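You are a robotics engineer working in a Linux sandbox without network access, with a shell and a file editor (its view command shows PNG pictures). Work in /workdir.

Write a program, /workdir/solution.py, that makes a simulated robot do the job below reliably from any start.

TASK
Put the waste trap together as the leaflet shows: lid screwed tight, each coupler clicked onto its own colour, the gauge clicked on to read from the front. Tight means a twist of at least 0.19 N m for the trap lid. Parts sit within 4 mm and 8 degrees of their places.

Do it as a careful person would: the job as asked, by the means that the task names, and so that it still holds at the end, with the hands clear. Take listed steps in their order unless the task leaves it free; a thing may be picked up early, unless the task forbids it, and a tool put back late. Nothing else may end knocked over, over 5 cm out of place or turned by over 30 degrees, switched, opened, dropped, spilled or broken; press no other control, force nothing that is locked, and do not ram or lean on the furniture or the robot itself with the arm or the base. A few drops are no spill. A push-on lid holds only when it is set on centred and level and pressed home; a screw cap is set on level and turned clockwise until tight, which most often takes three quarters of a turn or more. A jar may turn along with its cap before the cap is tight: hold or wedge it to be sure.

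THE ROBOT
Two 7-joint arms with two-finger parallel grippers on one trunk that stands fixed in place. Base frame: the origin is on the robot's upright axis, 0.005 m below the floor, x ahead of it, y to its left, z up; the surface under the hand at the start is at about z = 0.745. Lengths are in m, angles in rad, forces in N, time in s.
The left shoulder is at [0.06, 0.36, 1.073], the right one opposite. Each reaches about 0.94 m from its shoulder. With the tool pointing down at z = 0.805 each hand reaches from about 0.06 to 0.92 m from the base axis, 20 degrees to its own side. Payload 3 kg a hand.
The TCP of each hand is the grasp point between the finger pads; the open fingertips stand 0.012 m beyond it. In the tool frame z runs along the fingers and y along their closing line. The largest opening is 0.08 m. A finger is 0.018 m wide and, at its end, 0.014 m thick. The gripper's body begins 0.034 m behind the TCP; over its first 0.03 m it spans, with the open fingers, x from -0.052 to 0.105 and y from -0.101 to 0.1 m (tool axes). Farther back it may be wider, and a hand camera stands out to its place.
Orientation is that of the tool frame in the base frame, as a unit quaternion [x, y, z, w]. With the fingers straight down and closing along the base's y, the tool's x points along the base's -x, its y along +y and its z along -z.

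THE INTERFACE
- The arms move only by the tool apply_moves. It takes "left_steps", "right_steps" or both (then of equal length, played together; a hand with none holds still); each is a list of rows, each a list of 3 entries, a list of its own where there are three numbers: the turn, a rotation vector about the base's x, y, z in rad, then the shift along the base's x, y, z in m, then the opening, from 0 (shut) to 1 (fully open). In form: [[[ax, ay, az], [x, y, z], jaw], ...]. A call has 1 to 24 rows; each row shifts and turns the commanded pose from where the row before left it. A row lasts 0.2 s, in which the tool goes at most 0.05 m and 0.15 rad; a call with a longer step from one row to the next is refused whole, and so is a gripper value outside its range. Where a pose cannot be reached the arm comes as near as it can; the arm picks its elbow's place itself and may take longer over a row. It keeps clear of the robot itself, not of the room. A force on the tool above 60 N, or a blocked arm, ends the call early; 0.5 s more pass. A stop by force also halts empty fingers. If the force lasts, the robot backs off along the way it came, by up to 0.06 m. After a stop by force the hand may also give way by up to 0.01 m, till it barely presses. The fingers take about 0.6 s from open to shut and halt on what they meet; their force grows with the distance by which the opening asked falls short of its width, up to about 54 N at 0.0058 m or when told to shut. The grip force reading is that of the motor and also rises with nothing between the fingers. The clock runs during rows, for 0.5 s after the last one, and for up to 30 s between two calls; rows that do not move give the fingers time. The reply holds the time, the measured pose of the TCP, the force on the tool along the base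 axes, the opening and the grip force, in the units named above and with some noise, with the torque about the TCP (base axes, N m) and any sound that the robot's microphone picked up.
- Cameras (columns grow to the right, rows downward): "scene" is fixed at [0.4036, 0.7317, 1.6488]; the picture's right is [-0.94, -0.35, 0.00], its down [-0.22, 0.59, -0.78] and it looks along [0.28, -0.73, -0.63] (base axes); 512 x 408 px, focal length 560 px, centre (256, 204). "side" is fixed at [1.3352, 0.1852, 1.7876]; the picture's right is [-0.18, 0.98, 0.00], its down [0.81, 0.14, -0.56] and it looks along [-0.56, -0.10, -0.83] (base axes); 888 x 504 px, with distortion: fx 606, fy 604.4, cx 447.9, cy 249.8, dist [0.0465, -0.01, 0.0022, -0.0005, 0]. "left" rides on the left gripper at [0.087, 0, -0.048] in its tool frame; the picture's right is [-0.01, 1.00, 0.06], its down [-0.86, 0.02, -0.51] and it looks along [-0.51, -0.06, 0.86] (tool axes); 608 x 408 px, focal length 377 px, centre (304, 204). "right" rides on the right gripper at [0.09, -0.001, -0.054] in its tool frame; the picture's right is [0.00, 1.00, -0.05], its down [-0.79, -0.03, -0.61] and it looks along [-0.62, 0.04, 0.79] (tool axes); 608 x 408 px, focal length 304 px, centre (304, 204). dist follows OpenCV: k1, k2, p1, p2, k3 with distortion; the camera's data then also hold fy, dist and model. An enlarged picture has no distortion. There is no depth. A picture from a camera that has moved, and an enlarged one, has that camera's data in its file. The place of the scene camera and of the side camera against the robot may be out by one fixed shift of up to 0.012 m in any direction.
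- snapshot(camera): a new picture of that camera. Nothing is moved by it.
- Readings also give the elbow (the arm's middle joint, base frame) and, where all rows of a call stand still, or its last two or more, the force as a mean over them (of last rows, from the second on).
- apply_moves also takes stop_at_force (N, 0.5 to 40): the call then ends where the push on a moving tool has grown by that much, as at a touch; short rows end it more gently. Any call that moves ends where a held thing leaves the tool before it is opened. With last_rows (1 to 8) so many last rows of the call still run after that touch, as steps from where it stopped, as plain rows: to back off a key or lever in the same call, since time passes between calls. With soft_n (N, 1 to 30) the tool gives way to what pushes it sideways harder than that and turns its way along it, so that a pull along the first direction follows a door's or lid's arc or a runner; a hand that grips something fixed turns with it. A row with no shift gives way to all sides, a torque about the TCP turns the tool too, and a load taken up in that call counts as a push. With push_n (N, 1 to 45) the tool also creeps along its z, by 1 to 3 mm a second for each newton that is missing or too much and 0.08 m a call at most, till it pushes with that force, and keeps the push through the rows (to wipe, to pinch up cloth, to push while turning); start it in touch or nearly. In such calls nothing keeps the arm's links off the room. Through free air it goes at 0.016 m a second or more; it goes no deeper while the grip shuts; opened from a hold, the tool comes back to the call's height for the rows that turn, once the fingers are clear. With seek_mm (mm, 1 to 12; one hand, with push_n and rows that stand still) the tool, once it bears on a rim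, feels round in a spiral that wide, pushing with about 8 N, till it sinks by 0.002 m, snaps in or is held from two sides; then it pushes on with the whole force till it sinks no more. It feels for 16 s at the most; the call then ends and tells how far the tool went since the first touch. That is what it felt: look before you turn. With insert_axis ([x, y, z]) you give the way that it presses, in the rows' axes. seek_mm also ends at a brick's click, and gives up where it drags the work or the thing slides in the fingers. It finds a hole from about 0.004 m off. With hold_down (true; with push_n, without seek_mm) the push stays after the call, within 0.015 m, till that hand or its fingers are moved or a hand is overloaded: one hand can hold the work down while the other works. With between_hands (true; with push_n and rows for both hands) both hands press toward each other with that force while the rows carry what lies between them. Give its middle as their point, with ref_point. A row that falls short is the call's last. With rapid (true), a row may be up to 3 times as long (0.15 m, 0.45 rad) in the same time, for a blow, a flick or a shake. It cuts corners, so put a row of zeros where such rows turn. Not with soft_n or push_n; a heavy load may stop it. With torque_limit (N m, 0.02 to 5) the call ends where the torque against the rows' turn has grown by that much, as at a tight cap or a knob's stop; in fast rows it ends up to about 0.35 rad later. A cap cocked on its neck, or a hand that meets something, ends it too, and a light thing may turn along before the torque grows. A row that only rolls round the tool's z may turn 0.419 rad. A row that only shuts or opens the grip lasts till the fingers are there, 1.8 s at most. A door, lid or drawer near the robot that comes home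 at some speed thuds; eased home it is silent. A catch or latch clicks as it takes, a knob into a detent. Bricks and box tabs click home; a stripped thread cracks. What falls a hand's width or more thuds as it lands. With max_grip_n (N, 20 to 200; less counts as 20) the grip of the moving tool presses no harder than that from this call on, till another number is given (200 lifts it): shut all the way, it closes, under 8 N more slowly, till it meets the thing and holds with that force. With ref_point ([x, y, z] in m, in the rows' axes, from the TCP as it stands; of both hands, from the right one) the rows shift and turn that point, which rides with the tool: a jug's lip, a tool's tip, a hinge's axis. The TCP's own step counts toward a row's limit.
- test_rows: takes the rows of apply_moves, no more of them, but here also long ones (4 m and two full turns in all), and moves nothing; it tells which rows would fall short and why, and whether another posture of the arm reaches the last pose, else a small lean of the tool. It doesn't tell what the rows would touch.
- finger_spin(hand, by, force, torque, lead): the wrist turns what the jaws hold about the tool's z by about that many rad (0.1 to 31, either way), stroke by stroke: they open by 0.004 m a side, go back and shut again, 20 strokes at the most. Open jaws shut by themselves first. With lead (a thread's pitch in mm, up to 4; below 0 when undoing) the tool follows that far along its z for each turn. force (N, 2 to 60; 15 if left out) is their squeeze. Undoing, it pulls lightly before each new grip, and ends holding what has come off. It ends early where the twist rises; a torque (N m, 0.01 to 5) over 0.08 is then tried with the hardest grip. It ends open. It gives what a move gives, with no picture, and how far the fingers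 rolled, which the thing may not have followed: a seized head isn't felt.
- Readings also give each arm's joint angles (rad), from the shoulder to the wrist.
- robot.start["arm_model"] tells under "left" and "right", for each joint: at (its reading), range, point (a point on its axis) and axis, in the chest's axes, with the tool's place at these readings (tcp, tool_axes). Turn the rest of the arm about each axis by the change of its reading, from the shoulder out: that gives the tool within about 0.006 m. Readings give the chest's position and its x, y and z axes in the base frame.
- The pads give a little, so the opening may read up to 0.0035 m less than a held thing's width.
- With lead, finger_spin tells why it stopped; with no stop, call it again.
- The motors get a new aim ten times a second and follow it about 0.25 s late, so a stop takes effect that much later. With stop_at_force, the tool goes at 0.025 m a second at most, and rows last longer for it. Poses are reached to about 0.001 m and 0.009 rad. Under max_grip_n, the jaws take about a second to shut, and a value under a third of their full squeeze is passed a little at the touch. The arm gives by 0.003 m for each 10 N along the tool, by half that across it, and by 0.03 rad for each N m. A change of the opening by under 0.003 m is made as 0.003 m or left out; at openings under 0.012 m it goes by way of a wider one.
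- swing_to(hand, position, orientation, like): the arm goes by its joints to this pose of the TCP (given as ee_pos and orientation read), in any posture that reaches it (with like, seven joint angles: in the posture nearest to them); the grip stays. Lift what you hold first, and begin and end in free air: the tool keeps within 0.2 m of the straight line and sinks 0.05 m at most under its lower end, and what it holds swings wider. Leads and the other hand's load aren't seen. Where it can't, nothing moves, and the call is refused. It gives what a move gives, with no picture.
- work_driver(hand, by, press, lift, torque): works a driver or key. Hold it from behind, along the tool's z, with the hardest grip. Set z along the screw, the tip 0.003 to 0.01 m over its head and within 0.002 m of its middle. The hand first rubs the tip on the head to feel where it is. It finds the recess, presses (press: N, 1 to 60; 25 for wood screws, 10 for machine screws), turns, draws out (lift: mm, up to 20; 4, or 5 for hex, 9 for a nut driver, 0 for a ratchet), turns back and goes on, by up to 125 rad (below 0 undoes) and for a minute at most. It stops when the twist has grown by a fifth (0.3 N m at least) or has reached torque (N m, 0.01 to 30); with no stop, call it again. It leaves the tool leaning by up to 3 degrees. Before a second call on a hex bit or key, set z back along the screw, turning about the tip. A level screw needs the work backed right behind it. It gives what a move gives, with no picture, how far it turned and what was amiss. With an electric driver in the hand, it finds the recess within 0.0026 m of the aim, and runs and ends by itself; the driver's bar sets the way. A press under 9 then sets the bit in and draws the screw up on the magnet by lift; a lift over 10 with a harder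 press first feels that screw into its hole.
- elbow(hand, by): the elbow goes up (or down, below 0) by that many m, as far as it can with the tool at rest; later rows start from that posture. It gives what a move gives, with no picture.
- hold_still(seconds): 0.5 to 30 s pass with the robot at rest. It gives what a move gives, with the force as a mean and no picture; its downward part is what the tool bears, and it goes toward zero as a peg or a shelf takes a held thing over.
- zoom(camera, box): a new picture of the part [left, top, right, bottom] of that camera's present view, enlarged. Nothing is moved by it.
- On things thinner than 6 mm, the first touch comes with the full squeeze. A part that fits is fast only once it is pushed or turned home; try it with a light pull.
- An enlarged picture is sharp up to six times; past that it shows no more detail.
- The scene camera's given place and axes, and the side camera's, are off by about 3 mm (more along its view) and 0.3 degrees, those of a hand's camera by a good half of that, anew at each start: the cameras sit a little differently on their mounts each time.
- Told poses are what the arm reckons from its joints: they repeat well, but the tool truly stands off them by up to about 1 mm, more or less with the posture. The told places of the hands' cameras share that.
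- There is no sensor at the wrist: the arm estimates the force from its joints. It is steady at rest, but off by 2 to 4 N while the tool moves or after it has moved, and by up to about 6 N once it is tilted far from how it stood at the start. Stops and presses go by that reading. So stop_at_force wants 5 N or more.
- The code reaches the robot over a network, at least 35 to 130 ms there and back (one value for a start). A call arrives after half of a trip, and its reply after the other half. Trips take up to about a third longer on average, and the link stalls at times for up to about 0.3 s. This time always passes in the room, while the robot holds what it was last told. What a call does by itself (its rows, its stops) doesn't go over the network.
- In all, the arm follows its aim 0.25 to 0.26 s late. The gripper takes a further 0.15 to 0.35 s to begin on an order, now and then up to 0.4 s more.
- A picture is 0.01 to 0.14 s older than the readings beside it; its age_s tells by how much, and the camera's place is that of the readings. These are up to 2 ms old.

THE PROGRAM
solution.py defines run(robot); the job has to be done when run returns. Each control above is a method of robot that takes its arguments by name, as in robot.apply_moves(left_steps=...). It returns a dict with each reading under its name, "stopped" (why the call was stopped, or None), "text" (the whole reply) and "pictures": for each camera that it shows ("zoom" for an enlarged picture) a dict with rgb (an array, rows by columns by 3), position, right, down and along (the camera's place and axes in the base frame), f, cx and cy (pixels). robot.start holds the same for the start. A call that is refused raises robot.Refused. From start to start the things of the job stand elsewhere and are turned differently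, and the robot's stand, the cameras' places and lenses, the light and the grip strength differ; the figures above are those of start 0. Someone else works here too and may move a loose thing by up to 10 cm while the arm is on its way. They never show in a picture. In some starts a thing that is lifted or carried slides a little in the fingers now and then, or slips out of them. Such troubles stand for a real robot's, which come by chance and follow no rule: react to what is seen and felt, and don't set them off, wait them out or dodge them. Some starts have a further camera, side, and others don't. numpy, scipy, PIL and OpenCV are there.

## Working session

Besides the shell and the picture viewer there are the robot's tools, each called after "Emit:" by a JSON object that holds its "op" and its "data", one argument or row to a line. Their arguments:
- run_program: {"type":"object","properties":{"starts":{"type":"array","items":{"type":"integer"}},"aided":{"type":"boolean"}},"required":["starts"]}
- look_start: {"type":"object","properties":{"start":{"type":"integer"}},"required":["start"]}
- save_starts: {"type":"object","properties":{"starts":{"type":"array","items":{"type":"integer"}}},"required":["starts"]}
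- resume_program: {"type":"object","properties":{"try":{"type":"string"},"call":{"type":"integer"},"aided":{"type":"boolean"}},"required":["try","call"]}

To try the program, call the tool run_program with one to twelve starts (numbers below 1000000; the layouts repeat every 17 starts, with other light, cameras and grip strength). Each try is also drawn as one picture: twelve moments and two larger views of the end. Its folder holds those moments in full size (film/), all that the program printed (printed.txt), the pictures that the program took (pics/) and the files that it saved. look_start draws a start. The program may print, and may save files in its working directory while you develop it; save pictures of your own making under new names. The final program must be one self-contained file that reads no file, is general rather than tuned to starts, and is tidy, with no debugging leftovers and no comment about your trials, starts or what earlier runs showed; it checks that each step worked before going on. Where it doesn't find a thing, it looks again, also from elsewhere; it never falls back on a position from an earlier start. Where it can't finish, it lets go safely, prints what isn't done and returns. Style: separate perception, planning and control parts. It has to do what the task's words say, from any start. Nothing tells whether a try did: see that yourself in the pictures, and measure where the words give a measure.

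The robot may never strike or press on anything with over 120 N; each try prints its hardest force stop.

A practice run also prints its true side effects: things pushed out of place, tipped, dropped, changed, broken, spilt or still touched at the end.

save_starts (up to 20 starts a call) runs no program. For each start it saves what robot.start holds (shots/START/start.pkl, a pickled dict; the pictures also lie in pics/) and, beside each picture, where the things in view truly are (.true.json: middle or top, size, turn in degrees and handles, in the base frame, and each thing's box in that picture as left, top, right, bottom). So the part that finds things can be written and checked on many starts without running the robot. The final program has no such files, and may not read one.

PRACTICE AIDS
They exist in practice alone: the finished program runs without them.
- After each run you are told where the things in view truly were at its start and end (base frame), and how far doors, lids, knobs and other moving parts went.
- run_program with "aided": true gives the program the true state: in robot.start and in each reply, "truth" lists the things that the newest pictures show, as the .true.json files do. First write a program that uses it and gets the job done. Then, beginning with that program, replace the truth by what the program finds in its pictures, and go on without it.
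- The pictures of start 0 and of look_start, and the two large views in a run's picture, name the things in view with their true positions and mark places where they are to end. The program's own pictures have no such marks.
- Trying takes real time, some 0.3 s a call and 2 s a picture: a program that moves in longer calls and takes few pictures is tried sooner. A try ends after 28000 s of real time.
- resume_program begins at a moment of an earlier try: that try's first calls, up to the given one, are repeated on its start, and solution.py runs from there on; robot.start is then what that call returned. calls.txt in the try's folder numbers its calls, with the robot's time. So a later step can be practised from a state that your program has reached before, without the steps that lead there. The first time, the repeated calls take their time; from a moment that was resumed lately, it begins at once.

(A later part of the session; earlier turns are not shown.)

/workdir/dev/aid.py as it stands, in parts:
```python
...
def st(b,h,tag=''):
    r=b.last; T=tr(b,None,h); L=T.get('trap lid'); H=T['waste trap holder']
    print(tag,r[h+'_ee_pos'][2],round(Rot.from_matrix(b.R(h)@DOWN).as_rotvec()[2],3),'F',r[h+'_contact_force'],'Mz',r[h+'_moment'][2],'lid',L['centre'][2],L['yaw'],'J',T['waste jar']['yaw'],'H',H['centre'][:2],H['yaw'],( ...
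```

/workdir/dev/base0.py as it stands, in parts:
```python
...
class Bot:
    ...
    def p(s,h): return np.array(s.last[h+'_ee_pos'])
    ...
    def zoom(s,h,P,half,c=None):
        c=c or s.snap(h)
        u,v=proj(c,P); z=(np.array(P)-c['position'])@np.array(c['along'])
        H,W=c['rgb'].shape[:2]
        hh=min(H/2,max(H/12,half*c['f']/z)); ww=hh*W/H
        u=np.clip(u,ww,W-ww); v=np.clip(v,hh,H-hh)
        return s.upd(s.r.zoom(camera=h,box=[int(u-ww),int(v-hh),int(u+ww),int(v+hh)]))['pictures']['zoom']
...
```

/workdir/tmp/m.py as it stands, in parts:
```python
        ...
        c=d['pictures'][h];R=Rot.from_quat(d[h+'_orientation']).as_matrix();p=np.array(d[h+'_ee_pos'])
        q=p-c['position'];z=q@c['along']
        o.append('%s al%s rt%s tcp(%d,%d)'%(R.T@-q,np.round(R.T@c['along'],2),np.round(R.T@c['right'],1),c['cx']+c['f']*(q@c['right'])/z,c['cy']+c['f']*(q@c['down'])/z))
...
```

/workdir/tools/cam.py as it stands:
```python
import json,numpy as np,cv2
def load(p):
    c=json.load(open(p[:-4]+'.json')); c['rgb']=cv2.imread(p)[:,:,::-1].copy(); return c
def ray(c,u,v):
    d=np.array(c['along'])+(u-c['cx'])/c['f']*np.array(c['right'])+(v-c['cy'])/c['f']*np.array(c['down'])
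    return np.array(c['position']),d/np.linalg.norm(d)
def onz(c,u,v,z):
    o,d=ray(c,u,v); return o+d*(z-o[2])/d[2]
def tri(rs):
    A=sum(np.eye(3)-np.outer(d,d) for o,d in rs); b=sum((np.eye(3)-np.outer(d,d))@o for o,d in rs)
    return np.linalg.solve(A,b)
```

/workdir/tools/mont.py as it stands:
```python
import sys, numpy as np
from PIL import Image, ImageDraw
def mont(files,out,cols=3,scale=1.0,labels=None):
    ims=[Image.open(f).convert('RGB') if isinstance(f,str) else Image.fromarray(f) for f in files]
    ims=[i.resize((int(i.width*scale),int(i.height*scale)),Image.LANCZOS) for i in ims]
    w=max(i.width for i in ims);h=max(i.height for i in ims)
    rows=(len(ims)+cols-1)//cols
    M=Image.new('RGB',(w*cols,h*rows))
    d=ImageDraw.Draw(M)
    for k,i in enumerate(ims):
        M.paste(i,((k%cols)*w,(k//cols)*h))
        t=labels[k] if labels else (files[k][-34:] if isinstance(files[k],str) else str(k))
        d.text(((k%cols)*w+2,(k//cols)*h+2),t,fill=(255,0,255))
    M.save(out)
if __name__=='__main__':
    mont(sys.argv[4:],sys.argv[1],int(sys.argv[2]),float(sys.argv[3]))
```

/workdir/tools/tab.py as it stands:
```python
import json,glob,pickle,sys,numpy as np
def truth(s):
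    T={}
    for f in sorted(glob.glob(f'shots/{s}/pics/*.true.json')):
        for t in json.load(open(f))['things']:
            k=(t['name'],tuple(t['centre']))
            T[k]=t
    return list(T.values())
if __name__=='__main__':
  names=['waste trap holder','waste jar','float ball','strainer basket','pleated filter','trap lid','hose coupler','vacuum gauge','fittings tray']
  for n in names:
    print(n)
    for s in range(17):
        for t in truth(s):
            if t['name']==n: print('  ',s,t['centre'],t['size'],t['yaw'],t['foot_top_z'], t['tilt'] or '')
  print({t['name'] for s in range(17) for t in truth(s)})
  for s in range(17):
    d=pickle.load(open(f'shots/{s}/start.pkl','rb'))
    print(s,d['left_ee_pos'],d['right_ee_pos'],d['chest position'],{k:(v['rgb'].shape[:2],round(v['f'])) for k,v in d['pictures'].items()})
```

View /workdir/tmp/a.png

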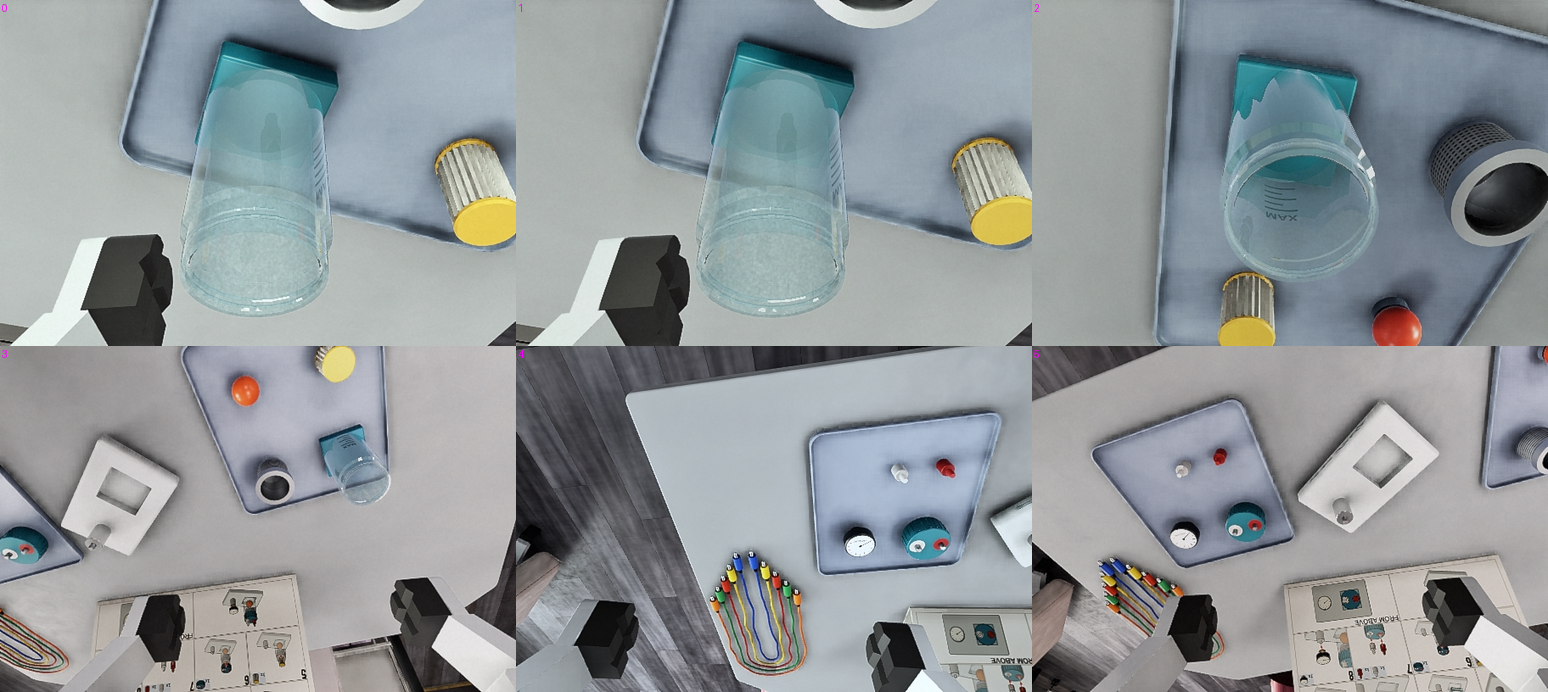

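```bash
cd /workdir; cat > dev/p1_geometry.py <<'EOF'
"""Puts the waste trap together as its leaflet shows.

The parts of this file: geometry, part models, perception, planning, control and the job.
"""
import itertools
from dataclasses import dataclass, field
from functools import cached_property

import cv2
import numpy as np
from scipy.spatial import cKDTree
from scipy.spatial.transform import Rotation

# ======================================================================================
# Geometry: poses are 4 x 4 matrices, lengths are in m
# ======================================================================================

MM = 1e-3
UP = np.array([0.0, 0.0, 1.0])
TOOL_DOWN = np.diag([-1.0, 1.0, -1.0])


class Trouble(Exception):
    """A step did not work."""


def turn(rotvec):
    return Rotation.from_rotvec(rotvec).as_matrix()


def rotvec_of(matrix):
    return Rotation.from_matrix(matrix).as_rotvec()


def pose_of(rotation, position):
    pose = np.eye(4)
    pose[:3, :3], pose[:3, 3] = rotation, position
    return pose


def standing(position, yaw=0.0):
    return pose_of(turn(UP * yaw), position)


def shifted(pose, by):
    return pose_of(pose[:3, :3], pose[:3, 3] + by)


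def turned_about(pose, rotvec, pivot):
    rotation = turn(rotvec)
    return pose_of(rotation @ pose[:3, :3], pivot + rotation @ (pose[:3, 3] - pivot))


def inverse(pose):
    return pose_of(pose[:3, :3].T, -pose[:3, :3].T @ pose[:3, 3])


def apply(pose, points):
    return np.asarray(points) @ pose[:3, :3].T + pose[:3, 3]


def unit(vectors):
    return vectors / np.maximum(np.linalg.norm(vectors, axis=-1, keepdims=True), 1e-12)


def wrap(angle):
    return (angle + np.pi) % (2 * np.pi) - np.pi


def heading(vector):
    return np.arctan2(vector[1], vector[0])


def yaw_of(pose):
    return heading(pose[:3, 0])


def lean_of(pose):
    return np.arccos(np.clip(pose[2, 2], -1, 1))


def tool_rotation(yaw, tilt=0.0):
    """Fingers down, turned by yaw; a positive tilt swings the fingertips away from the camera."""
    return turn(UP * yaw) @ turn([0, -tilt, 0]) @ TOOL_DOWN


EOF
cat > dev/p2_models.py <<'EOF'
# ======================================================================================
# Part models: nominal sizes in mm, z up from the foot; the kit's scale is measured
# ======================================================================================


def segment(start, end, spacing):
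    """Points along a line, with their tangents, as rows of six numbers."""
    start, end = np.array(start, float), np.array(end, float)
    count = max(2, int(np.linalg.norm(end - start) / spacing))
    share = (np.arange(count)[:, None] + 0.5) / count
    return np.hstack([start + share * (end - start), np.tile(unit(end - start), (count, 1))])


def slab(origin, ray, low, high):
    """The stretch of each ray that lies between two planes."""
    ray = np.where(np.abs(ray) < 1e-9, 1e-9, ray)
    first, second = (low - origin) / ray, (high - origin) / ray
    return np.minimum(first, second), np.maximum(first, second)


@dataclass
class Drum:
    """An upright cylinder. Its edges that show: b bottom rim, t top rim, s sides."""
    radius: float
    bottom: float
    top: float
    edges: str = "bts"
    x: float = 0.0
    top_colour: str = ""
    side_colour: str = ""
    opaque: bool = True

    def rim(self, z, spacing, share=1.0):
        angle = np.linspace(0, 2 * np.pi, max(10, int(6.3 * self.radius * share / spacing)), False)
        cos, sin, zero = np.cos(angle), np.sin(angle), np.zeros_like(angle)
        radius = self.radius * share
        return np.stack([self.x + radius * cos, radius * sin, zero + z, -sin, cos, zero], 1)

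    def sides(self, eye, spacing):
        toward = eye[:2] - [self.x, 0]
        half = np.arccos(min(1.0, self.radius / max(np.linalg.norm(toward), 1e-6)))
        feet = [(self.x + self.radius * np.cos(angle), self.radius * np.sin(angle))
                for angle in heading(toward) + np.array([-half, half])]
        spacing = spacing / max(0.2, np.linalg.norm(toward) / np.linalg.norm(eye))
        return [segment((*foot, self.bottom), (*foot, self.top), spacing) for foot in feet]

    def crossing(self, points, rays, skin):
        flat, along = points[:, :2] - [self.x, 0], rays[:, :2]
        a = np.maximum((along ** 2).sum(1), 1e-9)
        b = (flat * along).sum(1)
        square = b * b - a * ((flat ** 2).sum(1) - (self.radius - skin) ** 2)
        root = np.sqrt(np.maximum(square, 0))
        return (-b - root) / a, (-b + root) / a


@dataclass
class Block:
    """An upright box, with the same marks as a drum."""
    half_x: float
    half_y: float
    bottom: float
    top: float
    edges: str = "bt"
    x: float = 0.0
    y: float = 0.0
    top_colour: str = ""
    side_colour: str = ""
    opaque: bool = True

    def rim(self, z, spacing, share=1.0):
        corners = [(self.x + i * share * self.half_x, self.y + j * share * self.half_y, z)
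                   for i, j in ((1, 1), (-1, 1), (-1, -1), (1, -1))]
        return np.vstack([segment(corners[i - 1], corners[i], spacing) for i in range(4)])

    def crossing(self, points, rays, skin):
        half_x, half_y = self.half_x - skin, self.half_y - skin
        in_x = slab(points[:, 0] - self.x, rays[:, 0], -half_x, half_x)
        in_y = slab(points[:, 1] - self.y, rays[:, 1], -half_y, half_y)
        return np.maximum(in_x[0], in_y[0]), np.minimum(in_x[1], in_y[1])


class Shape:
    """A rigid thing made of drums and blocks. Its methods take and give metres."""
    SKIN = 0.12

    def __init__(self, solids, spacing=3.0, marks=(), headings=1):
        self.solids, self.spacing, self.headings = solids, spacing, headings
        self.marks = [segment(start, end, spacing) for start, end in marks]
        self.height = max(solid.top for solid in solids) * MM
        self.middle = UP * self.height / 2

    @cached_property
    def rims(self):
        return np.vstack(self.marks + [
            solid.rim(z, self.spacing) for solid in self.solids
            for key, z in (("b", solid.bottom), ("t", solid.top)) if key in solid.edges])

    @cached_property
    def patches(self):
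        """Points on the coloured faces, and the index of each one's colour."""
        found = []
        for solid in self.solids:
            if solid.top_colour:
                found += [(solid.rim(solid.top, 2 * self.spacing, share), solid.top_colour)
                          for share in (0.5, 0.8)]
            if solid.side_colour:
                found += [(solid.rim(z, 2 * self.spacing), solid.side_colour)
                          for z in np.linspace(solid.bottom, solid.top, 4)[1:3]]
        points = np.vstack([rim[:, :3] for rim, _ in found]) * MM
        return points, np.hstack([[COLOURS.index(name)] * len(rim) for rim, name in found])

    @cached_property
    def cloud(self):
        """Points all over the surface, for clearances."""
        rims = []
        for solid in self.solids:
            levels = np.linspace(solid.bottom, solid.top, 2 + int((solid.top - solid.bottom) / 12))
            rims += [solid.rim(z, 6.0) for z in levels]
            rims += [solid.rim(solid.top, 9.0, share) for share in (0.3, 0.65)]
        points = np.vstack(rims)[:, :3]
        return points[np.unique(np.round(points / 3.5), axis=0, return_index=True)[1]] * MM

    @cached_property
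    def radius(self):
        return np.linalg.norm(self.cloud[:, :2], axis=1).max()

    def outline(self, eye):
        """The edge points that an eye at this place sees, and their tangents."""
        sides = [line for solid in self.solids if "s" in solid.edges
                 for line in solid.sides(eye / MM, self.spacing)]
        edges = np.vstack([self.rims] + sides)
        edges = edges[~self.hides(edges[:, :3] * MM, eye)]
        return edges[:, :3] * MM, edges[:, 3:]

    def hides(self, points, eye, glass=False):
        rays, points = (eye - points) / MM, points / MM
        hidden = np.zeros(len(points), bool)
        for solid in self.solids:
            if solid.opaque or glass:
                enter, leave = solid.crossing(points, rays, self.SKIN)
                low, high = slab(points[:, 2], rays[:, 2], solid.bottom + self.SKIN,
                                 solid.top - self.SKIN)
                hidden |= np.maximum(np.maximum(enter, low), 0) < np.minimum(np.minimum(leave, high), 1)
        return hidden


class Sphere(Shape):
    def __init__(self, radius, colour):
        rise = radius * np.array([0.3, 0.6, 0.85, 0.98])
        super().__init__([Drum(np.sqrt(radius ** 2 - z ** 2), radius - z, radius + z,
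                               side_colour=colour) for z in rise], spacing=4.0)
        self.radius, self.height, self.middle = radius * MM, 2 * radius * MM, UP * radius * MM

    def outline(self, eye):
        toward = eye - self.middle
        sine, axis = self.radius / np.linalg.norm(toward), unit(toward)
        angles = np.linspace(0, 2 * np.pi, 60, False)
        outward = turn(angles[:, None] * axis) @ unit(np.cross(axis, [1.0, 0.3, 0.0]))
        points = self.middle + self.radius * (sine * axis + np.sqrt(1 - sine ** 2) * outward)
        return points, np.cross(axis, outward)


COLOURS = ("teal", "red", "orange", "yellow", "dark", "pale")
EOF
cat > dev/p2b_dims.py <<'EOF'
POCKET_X, POCKET_FLOOR, HOLDER_TOP = -30.5, 11.0, 25.0
POST_X, POST_TOP = 48.0, 58.0
LID_TOP, PORT_X, STEM = 26.0, 15.8, 9.6

SHAPES = {
    "holder": Shape([
        Block(83.5, 54.0, 1.0, HOLDER_TOP - 1.0, top_colour="pale"),
        Block(28.3, 28.3, 20.0, HOLDER_TOP, "t", x=POCKET_X),
        Drum(11.5, HOLDER_TOP, POST_TOP, x=POST_X),
        Drum(3.6, POST_TOP, POST_TOP + STEM - 2, "s", x=POST_X),
        Drum(2.6, POST_TOP, POST_TOP + STEM, "t", x=POST_X)], spacing=4.0, headings=24),
    "jar": Shape([
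        Block(27.3, 27.3, 0.5, 13.0, top_colour="teal", side_colour="teal"),
        Drum(27.0, 13.0, 78.0, "bs", opaque=False),
        Drum(24.5, 78.0, 98.3, "t", opaque=False)], spacing=4.0, headings=24),
    "ball": Sphere(15.6, "orange"),
    "basket": Shape([
        Drum(20.7, 0.0, 40.0),
        Drum(24.5, 40.0, 49.1),
        Drum(18.3, 45.0, 49.15, "t", top_colour="dark")]),
    "filter": Shape([
        Drum(16.5, 0.0, 3.0, "b"),
        Drum(16.2, 3.0, 41.0, "s"),
        Drum(16.5, 41.0, 43.2, "bt"),
        Drum(15.5, 43.0, 44.2, "t", top_colour="yellow")], spacing=2.5),
    "lid": Shape([
        Drum(28.9, 0.0, LID_TOP - 1.3, side_colour="teal"),
        Drum(27.5, 20.0, LID_TOP, "t", top_colour="teal"),
        *[solid for x, colour in ((-PORT_X, "red"), (PORT_X, "pale")) for solid in (
            Drum(10.3, 20.0, LID_TOP + 0.2, "t", x=x, top_colour=colour),
            Drum(3.6, LID_TOP, LID_TOP + STEM - 2, "s", x=x),
            Drum(2.6, LID_TOP, LID_TOP + STEM, "t", x=x))]], headings=12),
    **{f"{name} coupler": Shape([
        Drum(8.0, 0.0, 18.0, side_colour=colour),
        Drum(7.0, 17.0, 19.0, "t", top_colour=colour),
        Drum(3.4, 19.0, 28.0, ""),
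        Drum(2.9, 28.0, 30.4, "t", top_colour=colour)], spacing=1.5)
       for name, colour in (("red", "red"), ("white", "pale"))},
    "gauge": Shape([
        Drum(11.0, 0.0, 14.0, "bs"),
        Drum(21.0, 15.0, 29.0, side_colour="dark"),
        Drum(18.8, 28.0, 30.4, "t", top_colour="pale")], spacing=2.5),
}


EOF
cat > dev/p3_perception.py <<'EOF'
def finger_blocks(width):
    """The two fingers in the tool frame, at this opening."""
    half = width / MM / 2
    return [block for side in (-1, 1) for block in (
        Block(9.5, 7.5, -10.0, 11.0, y=side * (half + 7.5)),
        Block(11.0, 10.0, -36.0, -10.0, y=side * (half + 17.0)))]


@dataclass
class Body:
    """A shape at a pose, with the kit's scale."""
    shape: Shape
    pose: np.ndarray
    scale: float = 1.0

    def world(self, points):
        return apply(self.pose, np.asarray(points) * self.scale)

    def local(self, points):
        return apply(inverse(self.pose), points) / self.scale

    def at(self, pose):
        return Body(self.shape, pose, self.scale)

    def hides(self, points, eye):
        return self.shape.hides(self.local(points), self.local(eye))

    @property
    def middle(self):
        return self.world(self.shape.middle)

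    @property
    def cloud(self):
        return self.world(self.shape.cloud)


# ======================================================================================
# Perception: part models are fitted to the edges and colours in hand camera pictures
# ======================================================================================


@dataclass
class Mount:
    """How a hand camera truly sits against its told pose."""
    error: np.ndarray = field(default_factory=lambda: np.eye(4))
    calibrated: bool = False


class View:
    """A picture with its camera, and the edge and colour maps that fits are scored on."""
    BINS = 12

    def __init__(self, picture, mount, blockers=()):
        self.rgb = np.ascontiguousarray(picture["rgb"], np.uint8)
        axes = np.column_stack([picture[key] for key in ("right", "down", "along")])
        self.told = pose_of(Rotation.from_matrix(axes).as_matrix(), picture["position"])
        self.focal, self.centre = picture["f"], np.array([picture["cx"], picture["cy"]]) - 0.5
        self.size = np.array(self.rgb.shape[1::-1])
        self.mount, self.blockers = mount, list(blockers)

    @property
    def pose(self):
        return self.told @ self.mount.error

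    @property
    def eye(self):
        return self.pose[:3, 3]

    def project(self, points):
        seen = apply(inverse(self.pose), points)
        return self.centre + self.focal * seen[..., :2] / np.maximum(seen[..., 2:], 1e-3)

    def contains(self, pixels, border=3):
        return ((pixels > border) & (pixels < self.size - 1 - border)).all(-1)

    def shows(self, points):
        shown = self.contains(self.project(points))
        for blocker in self.blockers:
            shown &= ~blocker.hides(points, self.eye)
        return shown

    def pixel_size(self, point):
        return max(apply(inverse(self.pose), point)[2], 1e-3) / self.focal

    def sample(self, maps, layers, pixels):
        column = np.clip(pixels[..., 0] + 0.5, 0, self.size[0] - 1).astype(np.intp)
        row = np.clip(pixels[..., 1] + 0.5, 0, self.size[1] - 1).astype(np.intp)
        return maps[layers, row, column]

    @cached_property
    def edges(self):
        """Edge pixels (column, row) and the direction across each."""
        smooth = cv2.GaussianBlur(np.sqrt(self.rgb.astype(np.float32) + 12) * 24, (0, 0), 1.1)
        slopes = [cv2.Sobel(smooth, cv2.CV_32F, *order) for order in ((1, 0), (0, 1))]
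        strongest = np.hypot(*slopes).argmax(2)[..., None]
        dx, dy = (np.take_along_axis(slope, strongest, 2)[..., 0] for slope in slopes)
        low = max(14.0, 2.6 * np.percentile(np.hypot(dx, dy), 35))
        found = cv2.Canny((8 * dx).astype(np.int16), (8 * dy).astype(np.int16),
                          8 * low, 13 * low, L2gradient=True)
        rows, columns = np.nonzero(found)
        return np.column_stack([columns, rows]), np.arctan2(dy[rows, columns], dx[rows, columns])

    @cached_property
    def edge_distances(self):
        """For each direction, how far every pixel is from an edge that runs that way."""
        pixels, across = self.edges
        maps = []
        for index in range(self.BINS):
            alike = np.abs(wrap(2 * (across - index * np.pi / self.BINS))) < 0.62
            blank = np.ones(self.rgb.shape[:2], np.uint8)
            blank[pixels[alike, 1], pixels[alike, 0]] = 0
            maps.append(np.minimum(cv2.distanceTransform(blank, cv2.DIST_L2, 3), 999))
        return np.array(maps, np.float16)

    @staticmethod
    def edge_keys(pixels, across):
        return np.column_stack([pixels, 5 * np.cos(2 * across), 5 * np.sin(2 * across)])

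    @cached_property
    def edge_tree(self):
        return cKDTree(np.vstack([self.edge_keys(*self.edges), np.full(4, -999)]))

    @cached_property
    def colours(self):
        hsv = cv2.cvtColor(cv2.GaussianBlur(self.rgb, (0, 0), 0.8), cv2.COLOR_RGB2HSV)
        hue, rich, value = 2.0 * hsv[..., 0], hsv[..., 1] / 255, hsv[..., 2]
        light = np.percentile(value, 70)
        masks = {
            "teal": (hue > 155) & (hue < 207) & (rich > 0.4) & (value > 12),
            "red": ((hue > 335) | (hue < 9)) & (rich > 0.42) & (value > 25),
            "orange": (hue > 3) & (hue < 30) & (rich > 0.55) & (value > 35),
            "yellow": (hue > 34) & (hue < 72) & (rich > 0.4) & (value > 40),
            "dark": value < 0.45 * light,
            "pale": (rich < 0.3) & (value > 0.45 * light),
        }
        return np.array([masks[name] for name in COLOURS])


class Sighting:
    """What one view should show of a body: edge points and coloured points, in the base frame."""

    def __init__(self, body, view):
        self.view, shape, eye = view, body.shape, body.local(view.eye)
        points, tangents = shape.outline(eye)
        shown = view.shows(body.world(points))
        self.share = shown.mean()
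        self.points = body.world(points[shown])
        along = view.project(body.world(points[shown] + tangents[shown] * 1e-4))
        along = unit(along - view.project(self.points))
        self.normals = np.column_stack([-along[:, 1], along[:, 0]])
        self.across = heading(self.normals.T)
        self.bins = np.round(self.across * View.BINS / np.pi).astype(int) % View.BINS
        patches, colours = shape.patches
        shown = ~shape.hides(patches, eye, glass=True) & view.shows(body.world(patches))
        self.patches, self.colours = body.world(patches[shown]), colours[shown]
        self.pixel = view.pixel_size(body.middle)

    def edge_agreement(self, points, tolerance):
        gaps = self.view.sample(self.view.edge_distances, self.bins, self.view.project(points))
        return np.maximum(0, 1 - gaps.astype(np.float32) / max(2.2, tolerance / self.pixel))

    def colour_agreement(self, patches):
        return self.view.sample(self.view.colours, self.colours, self.view.project(patches))

    def nearest_edges(self):
        """The picture's edge pixel for each edge point, and how far off it is."""
        tree = self.view.edge_tree
        gaps, index = tree.query(View.edge_keys(self.view.project(self.points), self.across))
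        return tree.data[index, :2], gaps


def sightings_of(body, views):
    near = [view for view in views if view.contains(view.project(body.middle), border=-250)]
    return [seen for seen in (Sighting(body, view) for view in near) if seen.share > 0.2]


@dataclass
class Freedom:
    """How far a fit may move a body: shifts and turns in the given frame, then its scale."""
    spread: np.ndarray
    frame: np.ndarray

    @classmethod
    def resting(cls, body, shift, rise, yaw=0.0, lean=0.0, scale=0.0):
        spread = np.array([shift, shift, rise, lean, lean, yaw, scale])
        return cls(spread, standing(body.middle))

    def motions(self, steps):
        """Rotation, growth and shift for each step, given in units of the spread."""
        steps, axes = np.atleast_2d(steps) * self.spread, self.frame[:3, :3]
        return turn(steps[:, 3:6] @ axes.T), 1 + steps[:, 6], steps[:, :3] @ axes.T

    def carry(self, points, motions):
        rotation, growth, shift = motions
        pivot = self.frame[:3, 3]
        linear = (rotation * growth[:, None, None]).transpose(0, 2, 1)
        return (points - pivot) @ linear + (pivot + shift)[:, None]

    def move(self, body, step):
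        motions = self.motions(step)
        origin = self.carry(body.pose[None, :3, 3], motions)[0, 0]
        pose = pose_of(motions[0][0] @ body.pose[:3, :3], origin)
        return Body(body.shape, pose, body.scale * motions[1][0])


@dataclass
class Fit:
    body: Body
    edges: float = 0.0
    colour: float = 0.0

    @property
    def quality(self):
        return self.edges * (0.3 + 0.7 * min(1.0, self.colour / 0.75))


def score_steps(sightings, freedom, steps, tolerance):
    motions = freedom.motions(steps)
    edges = np.hstack([seen.edge_agreement(freedom.carry(seen.points, motions), tolerance)
                       for seen in sightings])
    colours = np.hstack([seen.colour_agreement(freedom.carry(seen.patches, motions))
                         for seen in sightings])
    return (edges.mean(1) + 0.1) * (0.4 + 0.6 * colours.sum(1) / max(1, colours.shape[1]))


def judge(body, views):
    """The shares of a body's edges and colours that the views bear out."""
    sightings = sightings_of(body, views)
    if not sightings:
        return Fit(body)
    edges = np.hstack([seen.edge_agreement(seen.points, 0.7 * MM) > 0.25 for seen in sightings])
    colours = np.hstack([seen.colour_agreement(seen.patches) for seen in sightings])
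    return Fit(body, edges.mean(), colours.mean() if len(colours) else 1.0)


def search(body, views, freedom, count):
    """The best step of a random search that narrows down round by round."""
    sightings, random = sightings_of(body, views), np.random.default_rng(0)
    if not sightings:
        return np.zeros(7)
    free = freedom.spread > 0
    steps = np.vstack([np.zeros(7), random.normal(size=(3 * count, 7)) * free])
    tolerance, jitter = 0.8 * freedom.spread[:3].max(), 0.35
    for _ in range(9):
        scores = score_steps(sightings, freedom, steps, max(tolerance, 0.6 * MM))
        best = steps[np.argsort(0.002 * (steps ** 2).sum(1) - scores)[:count // 16]]
        base, first, second = best[random.integers(len(best), size=(3, count))]
        noise = jitter * random.normal(size=(count, 7)) * free
        steps = np.vstack([best, base + 0.5 * (first - second) + noise])
        tolerance, jitter = 0.7 * tolerance, 0.68 * jitter
    return best[0]


def align(state, sight, project):
    """Gauss-Newton on the gaps between model edges and picture edges, with a unit prior.

    sight(state) gives the sightings; project(sightings, state, other) gives the pixels of
    their edge points at another state.
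    """
    for width in (0.7, 0.5, 0.4, 0.3, 0.3, 0.25):
        sightings = sight(state)
        if not sightings:
            break
        targets, weights = [], []
        for seen in sightings:
            pixels, gaps = seen.nearest_edges()
            trust = 1 / (1 + (gaps / max(2.0, width * MM / seen.pixel)) ** 4)
            targets.append(pixels)
            weights.append(trust * seen.pixel / max(0.7 * MM, 2 * seen.pixel))
        normals = np.vstack([seen.normals for seen in sightings]) * np.hstack(weights)[:, None]
        here = project(sightings, state, state)
        slopes = np.column_stack([
            ((project(sightings, state, state + 0.01 * axis) - here) * normals).sum(1) / 0.01
            for axis in np.eye(len(state))])
        gaps = ((np.vstack(targets) - here) * normals).sum(1)
        state = state + np.linalg.solve(slopes.T @ slopes + np.eye(len(state)),
                                        slopes.T @ gaps - state)
    return state


def moved_points(seen, old, new):
    return new.world(old.local(seen.points))


def fit(body, views, freedom, count=400):
    """The pose near the body's that the views bear out best."""
    def sight(step):
        return sightings_of(freedom.move(body, step), views)

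    def project(sightings, step, other):
        old, new = freedom.move(body, step), freedom.move(body, other)
        return np.vstack([seen.view.project(moved_points(seen, old, new)) for seen in sightings])

    step = align(search(body, views, freedom, count), sight, project)
    return judge(freedom.move(body, step), views)


def calibrate(body, views, mount):
    """Finds the mount's error from views of one standing body from many sides."""
    freedom = Freedom.resting(body, 8 * MM, 8 * MM, yaw=0.2 * (body.shape.headings > 1), scale=0.05)

    def adopt(state):
        mount.error = pose_of(turn(0.003 * state[10:]), 2 * MM * state[7:10])
        return freedom.move(body, state[:7])

    def sight(state):
        return sightings_of(adopt(state), views)

    def project(sightings, state, other):
        old, new = adopt(state), adopt(other)
        return np.vstack([seen.view.project(moved_points(seen, old, new)) for seen in sightings])

    def middles(state):
        middle = adopt(state).middle
        return np.hstack([view.project(middle) * size for view, size in zip(views, sizes)])

    state = np.zeros(13)
    adopt(state)
    singles = [(view, fit(body, [view], freedom)) for view in views]
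    singles = [(view, single.body) for view, single in singles if single.quality > 0.4]
    if len(singles) < 4:
        return Fit(body)
    views = [view for view, _ in singles]
    sizes = [view.pixel_size(body.middle) / (0.25 * MM) for view in views]
    targets = np.hstack([view.project(single.middle) * size
                         for (view, single), size in zip(singles, sizes)])
    for _ in range(3):
        here = middles(state)
        slopes = np.column_stack([(middles(state + 0.01 * axis) - here) / 0.01 for axis in np.eye(13)])
        state += np.linalg.solve(slopes.T @ slopes + np.eye(13), slopes.T @ (targets - here) - state)
    adopt(state)
    state[:7] = search(body, views, freedom, 400)
    return judge(adopt(align(state, sight, project)), views)


EOF
cat > tools/lib.py <<'EOF'
import sys,pickle,time,glob
sys.path.insert(0,'/workdir/tools')
from mont import mont
src=''.join(open(f).read() for f in sorted(glob.glob('/workdir/dev/p[0-9]*.py')))
open('/workdir/tmp/whole.py','w').write(src)
sys.path.insert(0,'/workdir/tmp')
from whole import *
import whole
np.set_printoptions(precision=4,suppress=True,linewidth=160)
NAMES={'waste trap holder':'holder','waste jar':'jar','float ball':'ball','strainer basket':'basket','pleated filter':'filter','trap lid':'lid','red':'red coupler','white':'white coupler','vacuum gauge':'gauge'}
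def draw(view,bodies,edges=False,k=1):
    g=view.rgb.copy()
    if edges: p=view.edges[0]; g[p[:,1],p[:,0]]=(255,255,0)
    g=cv2.resize(g,None,fx=k,fy=k)
    for b in bodies:
        s=Sighting(b,view)
        if not len(s.points): continue
        ok=s.edge_agreement(s.points,0.7*MM)>0.25
        for u,o in zip(view.project(s.points),ok): cv2.circle(g,tuple(np.round(((u+.5)*k-.5)*16).astype(int)),20,(0,255,0) if o else (255,0,255),-1,cv2.LINE_AA,4)
    return g
def dataset(path):
    D,T=pickle.load(open(path,'rb')); M={h:Mount() for h in('left','right')}; V={}
    for d in D:
        v=View(d['pic'],M[d['hand']],[Body(Shape(finger_blocks(d['w'])),pose_of(d['R'],d['p']))]); v.hand=d['hand']
        V.setdefault(NAMES.get(d['tag'],d['tag']),[]).append(v)
    s=T['waste trap holder']['size'][0]/0.167
    B={NAMES[n]:Body(SHAPES[NAMES[n]],standing(np.array(t['centre'])-s*SHAPES[NAMES[n]].middle,np.radians(t['yaw'])),s) for n,t in T.items() if n in NAMES}
    return V,B,M
EOF
cat > tmp/t1.py <<'EOF'
import sys; sys.path.insert(0,'tools')
from lib import *
for st in (9,10):
    V,B,M=dataset(f'runs/014_start{st}/data.pkl')
    for n in B:
        t=time.time(); f=calibrate(B[n],V[n],V[n][0].mount); e=V[n][0].mount.error
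        print(st,n[:8].ljust(8),'q %.2f %.2f'%(f.edges,f.colour),'d',np.round((f.body.middle-B[n].middle)/MM,1),'s %.3f'%(f.body.scale/B[n].scale),'err',np.round(e[:3,3]/MM,1),np.round(np.degrees(rotvec_of(e[:3,:3])),2),'%.1fs'%(time.time()-t),[round(float(heading(v.pose[:3,0])),1) for v in V[n]])
EOF
python3 tmp/t1.py
```

```text
9 holder   q 0.72 0.99 d [-0.1  0.5 -0.1] s 0.990 err [-1.8  0.4 -0.2] [-0.04  0.08 -0.03] 1.0s [1.6, 1.6, 1.6, 0.1, -1.4]
9 jar      q 0.77 0.82 d [-0.9 -0.3 -1.2] s 1.008 err [-1.6  0.1  0. ] [0.17 0.03 0.11] 0.7s [-2.4, -2.4, -2.4, 0.5, -1.0]
9 ball     q 1.00 1.00 d [-0.7  0.9 -0.1] s 0.992 err [-1.4  0.1  0.1] [ 0.    0.   -0.01] 0.5s [1.8, 1.8, 1.8, 0.3, -1.2]
9 basket   q 0.97 0.85 d [-0.9  0.3 -0.7] s 1.006 err [-1.6  0.3  0.2] [ 0.09 -0.02  0.07] 0.8s [-2.6, -2.6, -2.6, 0.3, -1.2]
9 filter   q 0.99 1.00 d [ 0.1  0.1 -0.6] s 0.986 err [-1.6 -0.1  0.7] [-0.02 -0.    0.13] 0.7s [2.0, 2.0, 2.0, 0.5, -1.0]
9 lid      q 0.00 0.00 d [0. 0. 0.] s 1.000 err [0. 0. 0.] [0. 0. 0.] 0.4s [1.3, 1.3, 1.3]
9 gauge    q 0.00 0.00 d [0. 0. 0.] s 1.000 err [0. 0. 0.] [0. 0. 0.] 0.3s [1.9, 1.9, 2.0]
9 red coup q 0.94 0.91 d [ 0.1  1.2 -2.2] s 0.984 err [-1.5 -0.6  0.8] [-0.02 -0.04  0.01] 0.7s [1.2, 1.2, 1.2, -0.3, -1.8]
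9 white co q 0.00 0.00 d [0. 0. 0.] s 1.000 err [0. 0. 0.] [0. 0. 0.] 0.3s [1.1, 1.1, 1.1]
10 holder   q 0.77 1.00 d [0.2 0.6 1.2] s 0.990 err [-1.   0.8 -3.2] [-0.17  0.14 -0.03] 0.9s [1.4, 1.4, 1.4, -0.1, -1.6]
10 jar      q 0.74 0.83 d [-0.1  0.2 -2.7] s 1.007 err [-1.1 -0.6 -0.7] [0.13 0.09 0.05] 0.7s [-2.5, -2.5, -2.5, 0.4, -1.1]
10 ball     q 0.99 0.67 d [-0.2  0.6 -0.6] s 0.986 err [-0.7 -0.  -1. ] [ 0.03 -0.02  0.03] 0.5s [1.7, 1.7, 1.7, 0.2, -1.3]
10 basket   q 0.95 0.70 d [-0.1  0.7 -1.2] s 1.002 err [-1.   0.  -0.1] [ 0.11  0.05 -0.04] 0.7s [-2.8, -2.8, -2.8, 0.2, -1.3]
10 filter   q 0.97 1.00 d [-0.4  0.1 -0.1] s 0.988 err [-1.5  0.5 -1.2] [0.07 0.13 0.01] 0.7s [1.9, 1.9, 1.9, 0.4, -1.1]
10 lid      q 0.00 0.00 d [0. 0. 0.] s 1.000 err [0. 0. 0.] [0. 0. 0.] 0.4s [1.2, 1.2, 1.2]
10 gauge    q 0.00 0.00 d [0. 0. 0.] s 1.000 err [0. 0. 0.] [0. 0. 0.] 0.3s [2.1, 2.1, 2.1]
10 red coup q 0.88 0.92 d [-0.3  0.3 -0.7] s 0.987 err [-0.9  0.9 -2.1] [0.03 0.05 0.02] 0.6s [1.1, 1.1, 1.1, -0.4, -1.9]
10 white co q 0.00 0.00 d [0. 0. 0.] s 1.000 err [0. 0. 0.] [0. 0. 0.] 0.3s [1.0, 1.0, 1.0]
```

```bash
cd /workdir; cat > tools/dims.py <<'EOF'
import sys; sys.path.insert(0,'tools')
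from lib import *
from cam import load
from tab import truth
def sets():
    S=[]
    for st in (9,10):
        V,B,M=dataset(f'runs/014_start{st}/data.pkl'); calibrate(B['filter'],V['filter'],M['left'])
        for n in('jar','basket'): V[n]=V[n][2:]
        S.append((V,B,M))
    M={h:Mount() for h in('left','right')}; V={};B={}
    z=sorted(glob.glob('runs/003_start0/pics/*zoom.png')); T={}
    for t in truth(0): T.setdefault(t['name'],t)
    T['red']=T['hose coupler']
    for i,n in enumerate(['waste trap holder','trap lid','vacuum gauge','red','pleated filter','float ball','strainer basket']):
        V[NAMES[n]]=[View(load(f),M['right' if i<4 else 'left']) for f in z[2*i:2*i+2]]
        t=T[n]; B[NAMES[n]]=Body(SHAPES[NAMES[n]],standing(np.array(t['centre'])-SHAPES[NAMES[n]].middle,np.radians(t['yaw'])),1.0)
    S.append((V,B,M))
    for V,B,M in S:
        for n in B: B[n]=fit(B[n],V[n],Freedom.resting(B[n],.002,.002,yaw=0.03*(B[n].shape.headings>1))).body
    return S
def joint(S,free=True,its=8):
    P=[]
    def add(fn,sig,aff,name): P.append((fn,sig,aff,name))
    for k,(V,B,M) in enumerate(S):
        for h,m in M.items():
            for i in range(6):
                def fn(d,m=m,i=i):
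                    v=np.zeros(6);v[i]=d; m.error=m.error@pose_of(turn(v[3:]),v[:3])
                add(fn,.0015 if i<3 else .002,lambda kk,n,v,m=m:v.mount is m,None)
        def fn(d,B=B):
            for b in B.values(): b.scale+=d
        add(fn,.0015,lambda kk,n,v,k=k:kk==k,None)
        for n,b in B.items():
            for i in range(4 if b.shape.headings>1 else 3):
                def fn(d,b=b,i=i):
                    v=np.zeros(4);v[i]=d; b.pose=b.pose@standing(v[:3],v[3])
                add(fn,(.003,.003,.001,.05)[i],lambda kk,nn,v,k=k,n=n:(kk,nn)==(k,n),None)
    if free:
      for n,sh in SHAPES.items():
        if n=='ball':
            def fn(d,sh=sh): sh.radius+=d*MM
            add(fn,1,lambda kk,nn,v:nn=='ball',None); continue
        for so in sh.solids:
            at=[a for a in('radius','half_x','half_y') if hasattr(so,a) and so.edges]+['x']*(so.x!=0)+['top']*('t' in so.edges)+['bottom']*('b' in so.edges)
            for a in at:
                def fn(d,so=so,a=a): setattr(so,a,getattr(so,a)+d)
                add(fn,0.1 if a=='top' and so.top*MM>=sh.height-1e-4 else 0.7,lambda kk,nn,v,n=n:nn==n,(so,a))
    x=np.zeros(len(P))
    for it in range(its):
        A=np.eye(len(P)); g=-x.copy()
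        for k,(V,B,M) in enumerate(S):
          for n,b in B.items():
            sh=b.shape; sh.__dict__.pop('rims',None)
            for v in V[n]:
                eye=b.local(v.eye); 
                def allp():
                    if n=='ball': return b.world(sh.outline(eye)[0])
                    sh.__dict__.pop('rims',None)
                    return b.world(np.vstack([sh.rims]+[l for so in sh.solids if 's' in so.edges for l in so.sides(eye/MM,sh.spacing)])[:,:3]*MM)
                s=Sighting(b,v); idx=cKDTree(allp()).query(s.points)[1]
                tg,gap=s.nearest_edges(); w=1/(1+(gap/max(2,max(.35,1.0-.2*it)*MM/s.pixel))**4)*s.pixel/max(.7*MM,2*s.pixel)
                N=s.normals*w[:,None]; here=v.project(s.points); J=np.zeros((len(w),len(P)))
                for j,(fn,sig,aff,_) in enumerate(P):
                    if aff(k,n,v):
                        fn(sig*1e-5); J[:,j]=((v.project(allp()[idx])-here)*N).sum(1)/1e-5; fn(-sig*1e-5)
                A+=J.T@J; g+=J.T@((tg-here)*N).sum(1)
        d=np.linalg.solve(A,g); x+=d
        for j,p in enumerate(P): p[0](d[j]*p[1])
    for sh in SHAPES.values(): sh.__dict__.pop('rims',None)
if __name__=='__main__':
    S=sets(); joint(S,sys.argv[1]=='1')
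    for n,sh in SHAPES.items():
        if sys.argv[1]=='1': print(n,round(sh.radius/MM,2),[tuple(round(float(getattr(so,a)),2) for a in('radius','half_x','half_y','bottom','top','x') if hasattr(so,a)) for so in sh.solids if n!='ball'])
    for V,B,M in S: print(round(B['lid'].scale,4),[np.round(m.error[:3,3]/MM,1) for m in M.values()],{n[:4]:(round(float(b.pose[2,3]),4),round(float(judge(b,V[n]).edges),2)) for n,b in B.items()})
    sel=[a.split(',') for a in sys.argv[2:]]
    mont([draw(S[int(k)][0][n][int(i)],[S[int(k)][1][n]],True) for k,n,i in sel],'tmp/a.png',2)
EOF
python3 tools/dims.py 1 1,holder,0 1,holder,3 0,jar,1 1,jar,0 2,lid,1 "1,white coupler,2"
```

```text
holder 96.97 [(82.84, 53.55, 0.11, 24.08, 0.0), (28.34, 28.35, 20.0, 26.11, -29.31), (11.49, 24.95, 59.2, 50.31), (4.26, 58.0, 65.6, 48.52), (2.58, 58.0, 67.6, 47.78)]
jar 36.31 [(27.15, 27.13, 0.69, 12.96, 0.0), (27.19, 13.23, 78.0, 0.0), (24.89, 78.0, 98.28, 0.0)]
ball 15.53 []
basket 24.5 [(21.01, 0.56, 40.02, 0.0), (24.5, 39.23, 49.11, 0.0), (18.51, 45.0, 49.15, 0.0)]
filter 16.41 [(16.15, -0.08, 3.0, 0.0), (16.15, 3.0, 41.0, 0.0), (16.41, 41.29, 42.94, 0.0), (15.29, 43.0, 44.22, 0.0)]
lid 28.88 [(28.88, 0.13, 25.55, 0.0), (27.9, 20.0, 26.62, 0.0), (10.36, 20.0, 26.71, -15.66), (3.91, 26.0, 33.6, -15.63), (2.75, 26.0, 35.61, -15.73), (10.33, 20.0, 26.66, 15.77), (3.82, 26.0, 33.6, 15.8), (2.72, 26.0, 35.59, 15.65)]
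red coupler 7.79 [(7.79, -0.72, 17.34, 0.0), (7.11, 17.0, 18.35, 0.0), (3.4, 19.0, 28.0, 0.0), (2.78, 28.0, 30.41, 0.0)]
white coupler 7.82 [(7.82, -0.69, 17.07, 0.0), (7.03, 17.0, 17.96, 0.0), (3.4, 19.0, 28.0, 0.0), (2.74, 28.0, 30.42, 0.0)]
gauge 21.07 [(10.54, -0.26, 14.0, 0.0), (21.07, 14.83, 28.57, 0.0), (18.84, 28.0, 30.37, 0.0)]
0.9458 [array([-1.8, -0.2,  0.6]), array([-0.1, -0.2,  0.5])] {'hold': (0.7337, 0.83), 'jar': (0.738, 0.77), 'ball': (0.7419, 1.0), 'bask': (0.738, 0.98), 'filt': (0.7382, 1.0), 'lid': (0.7378, 0.96), 'gaug': (0.7381, 1.0), 'red ': (0.7376, 0.96), 'whit': (0.7377, 0.83)}
1.0715 [array([-2.1,  0.8, -1.6]), array([ 0. , -0.9, -1.1])] {'hold': (0.745, 0.85), 'jar': (0.7501, 0.76), 'ball': (0.7542, 1.0), 'bask': (0.75, 0.96), 'filt': (0.7504, 0.98), 'lid': (0.75, 0.83), 'gaug': (0.7492, 0.95), 'red ': (0.7492, 0.96), 'whit': (0.7498, 0.9)}
1.0 [array([-0. ,  0.6,  2.4]), array([ 0.1,  0.4, -1.1])] {'hold': (0.7457, 0.79), 'lid': (0.7489, 0.91), 'gaug': (0.7495, 0.96), 'red ': (0.7486, 0.9), 'filt': (0.7482, 0.73), 'ball': (0.7551, 0.97), 'bask': (0.7511, 0.93)}
```

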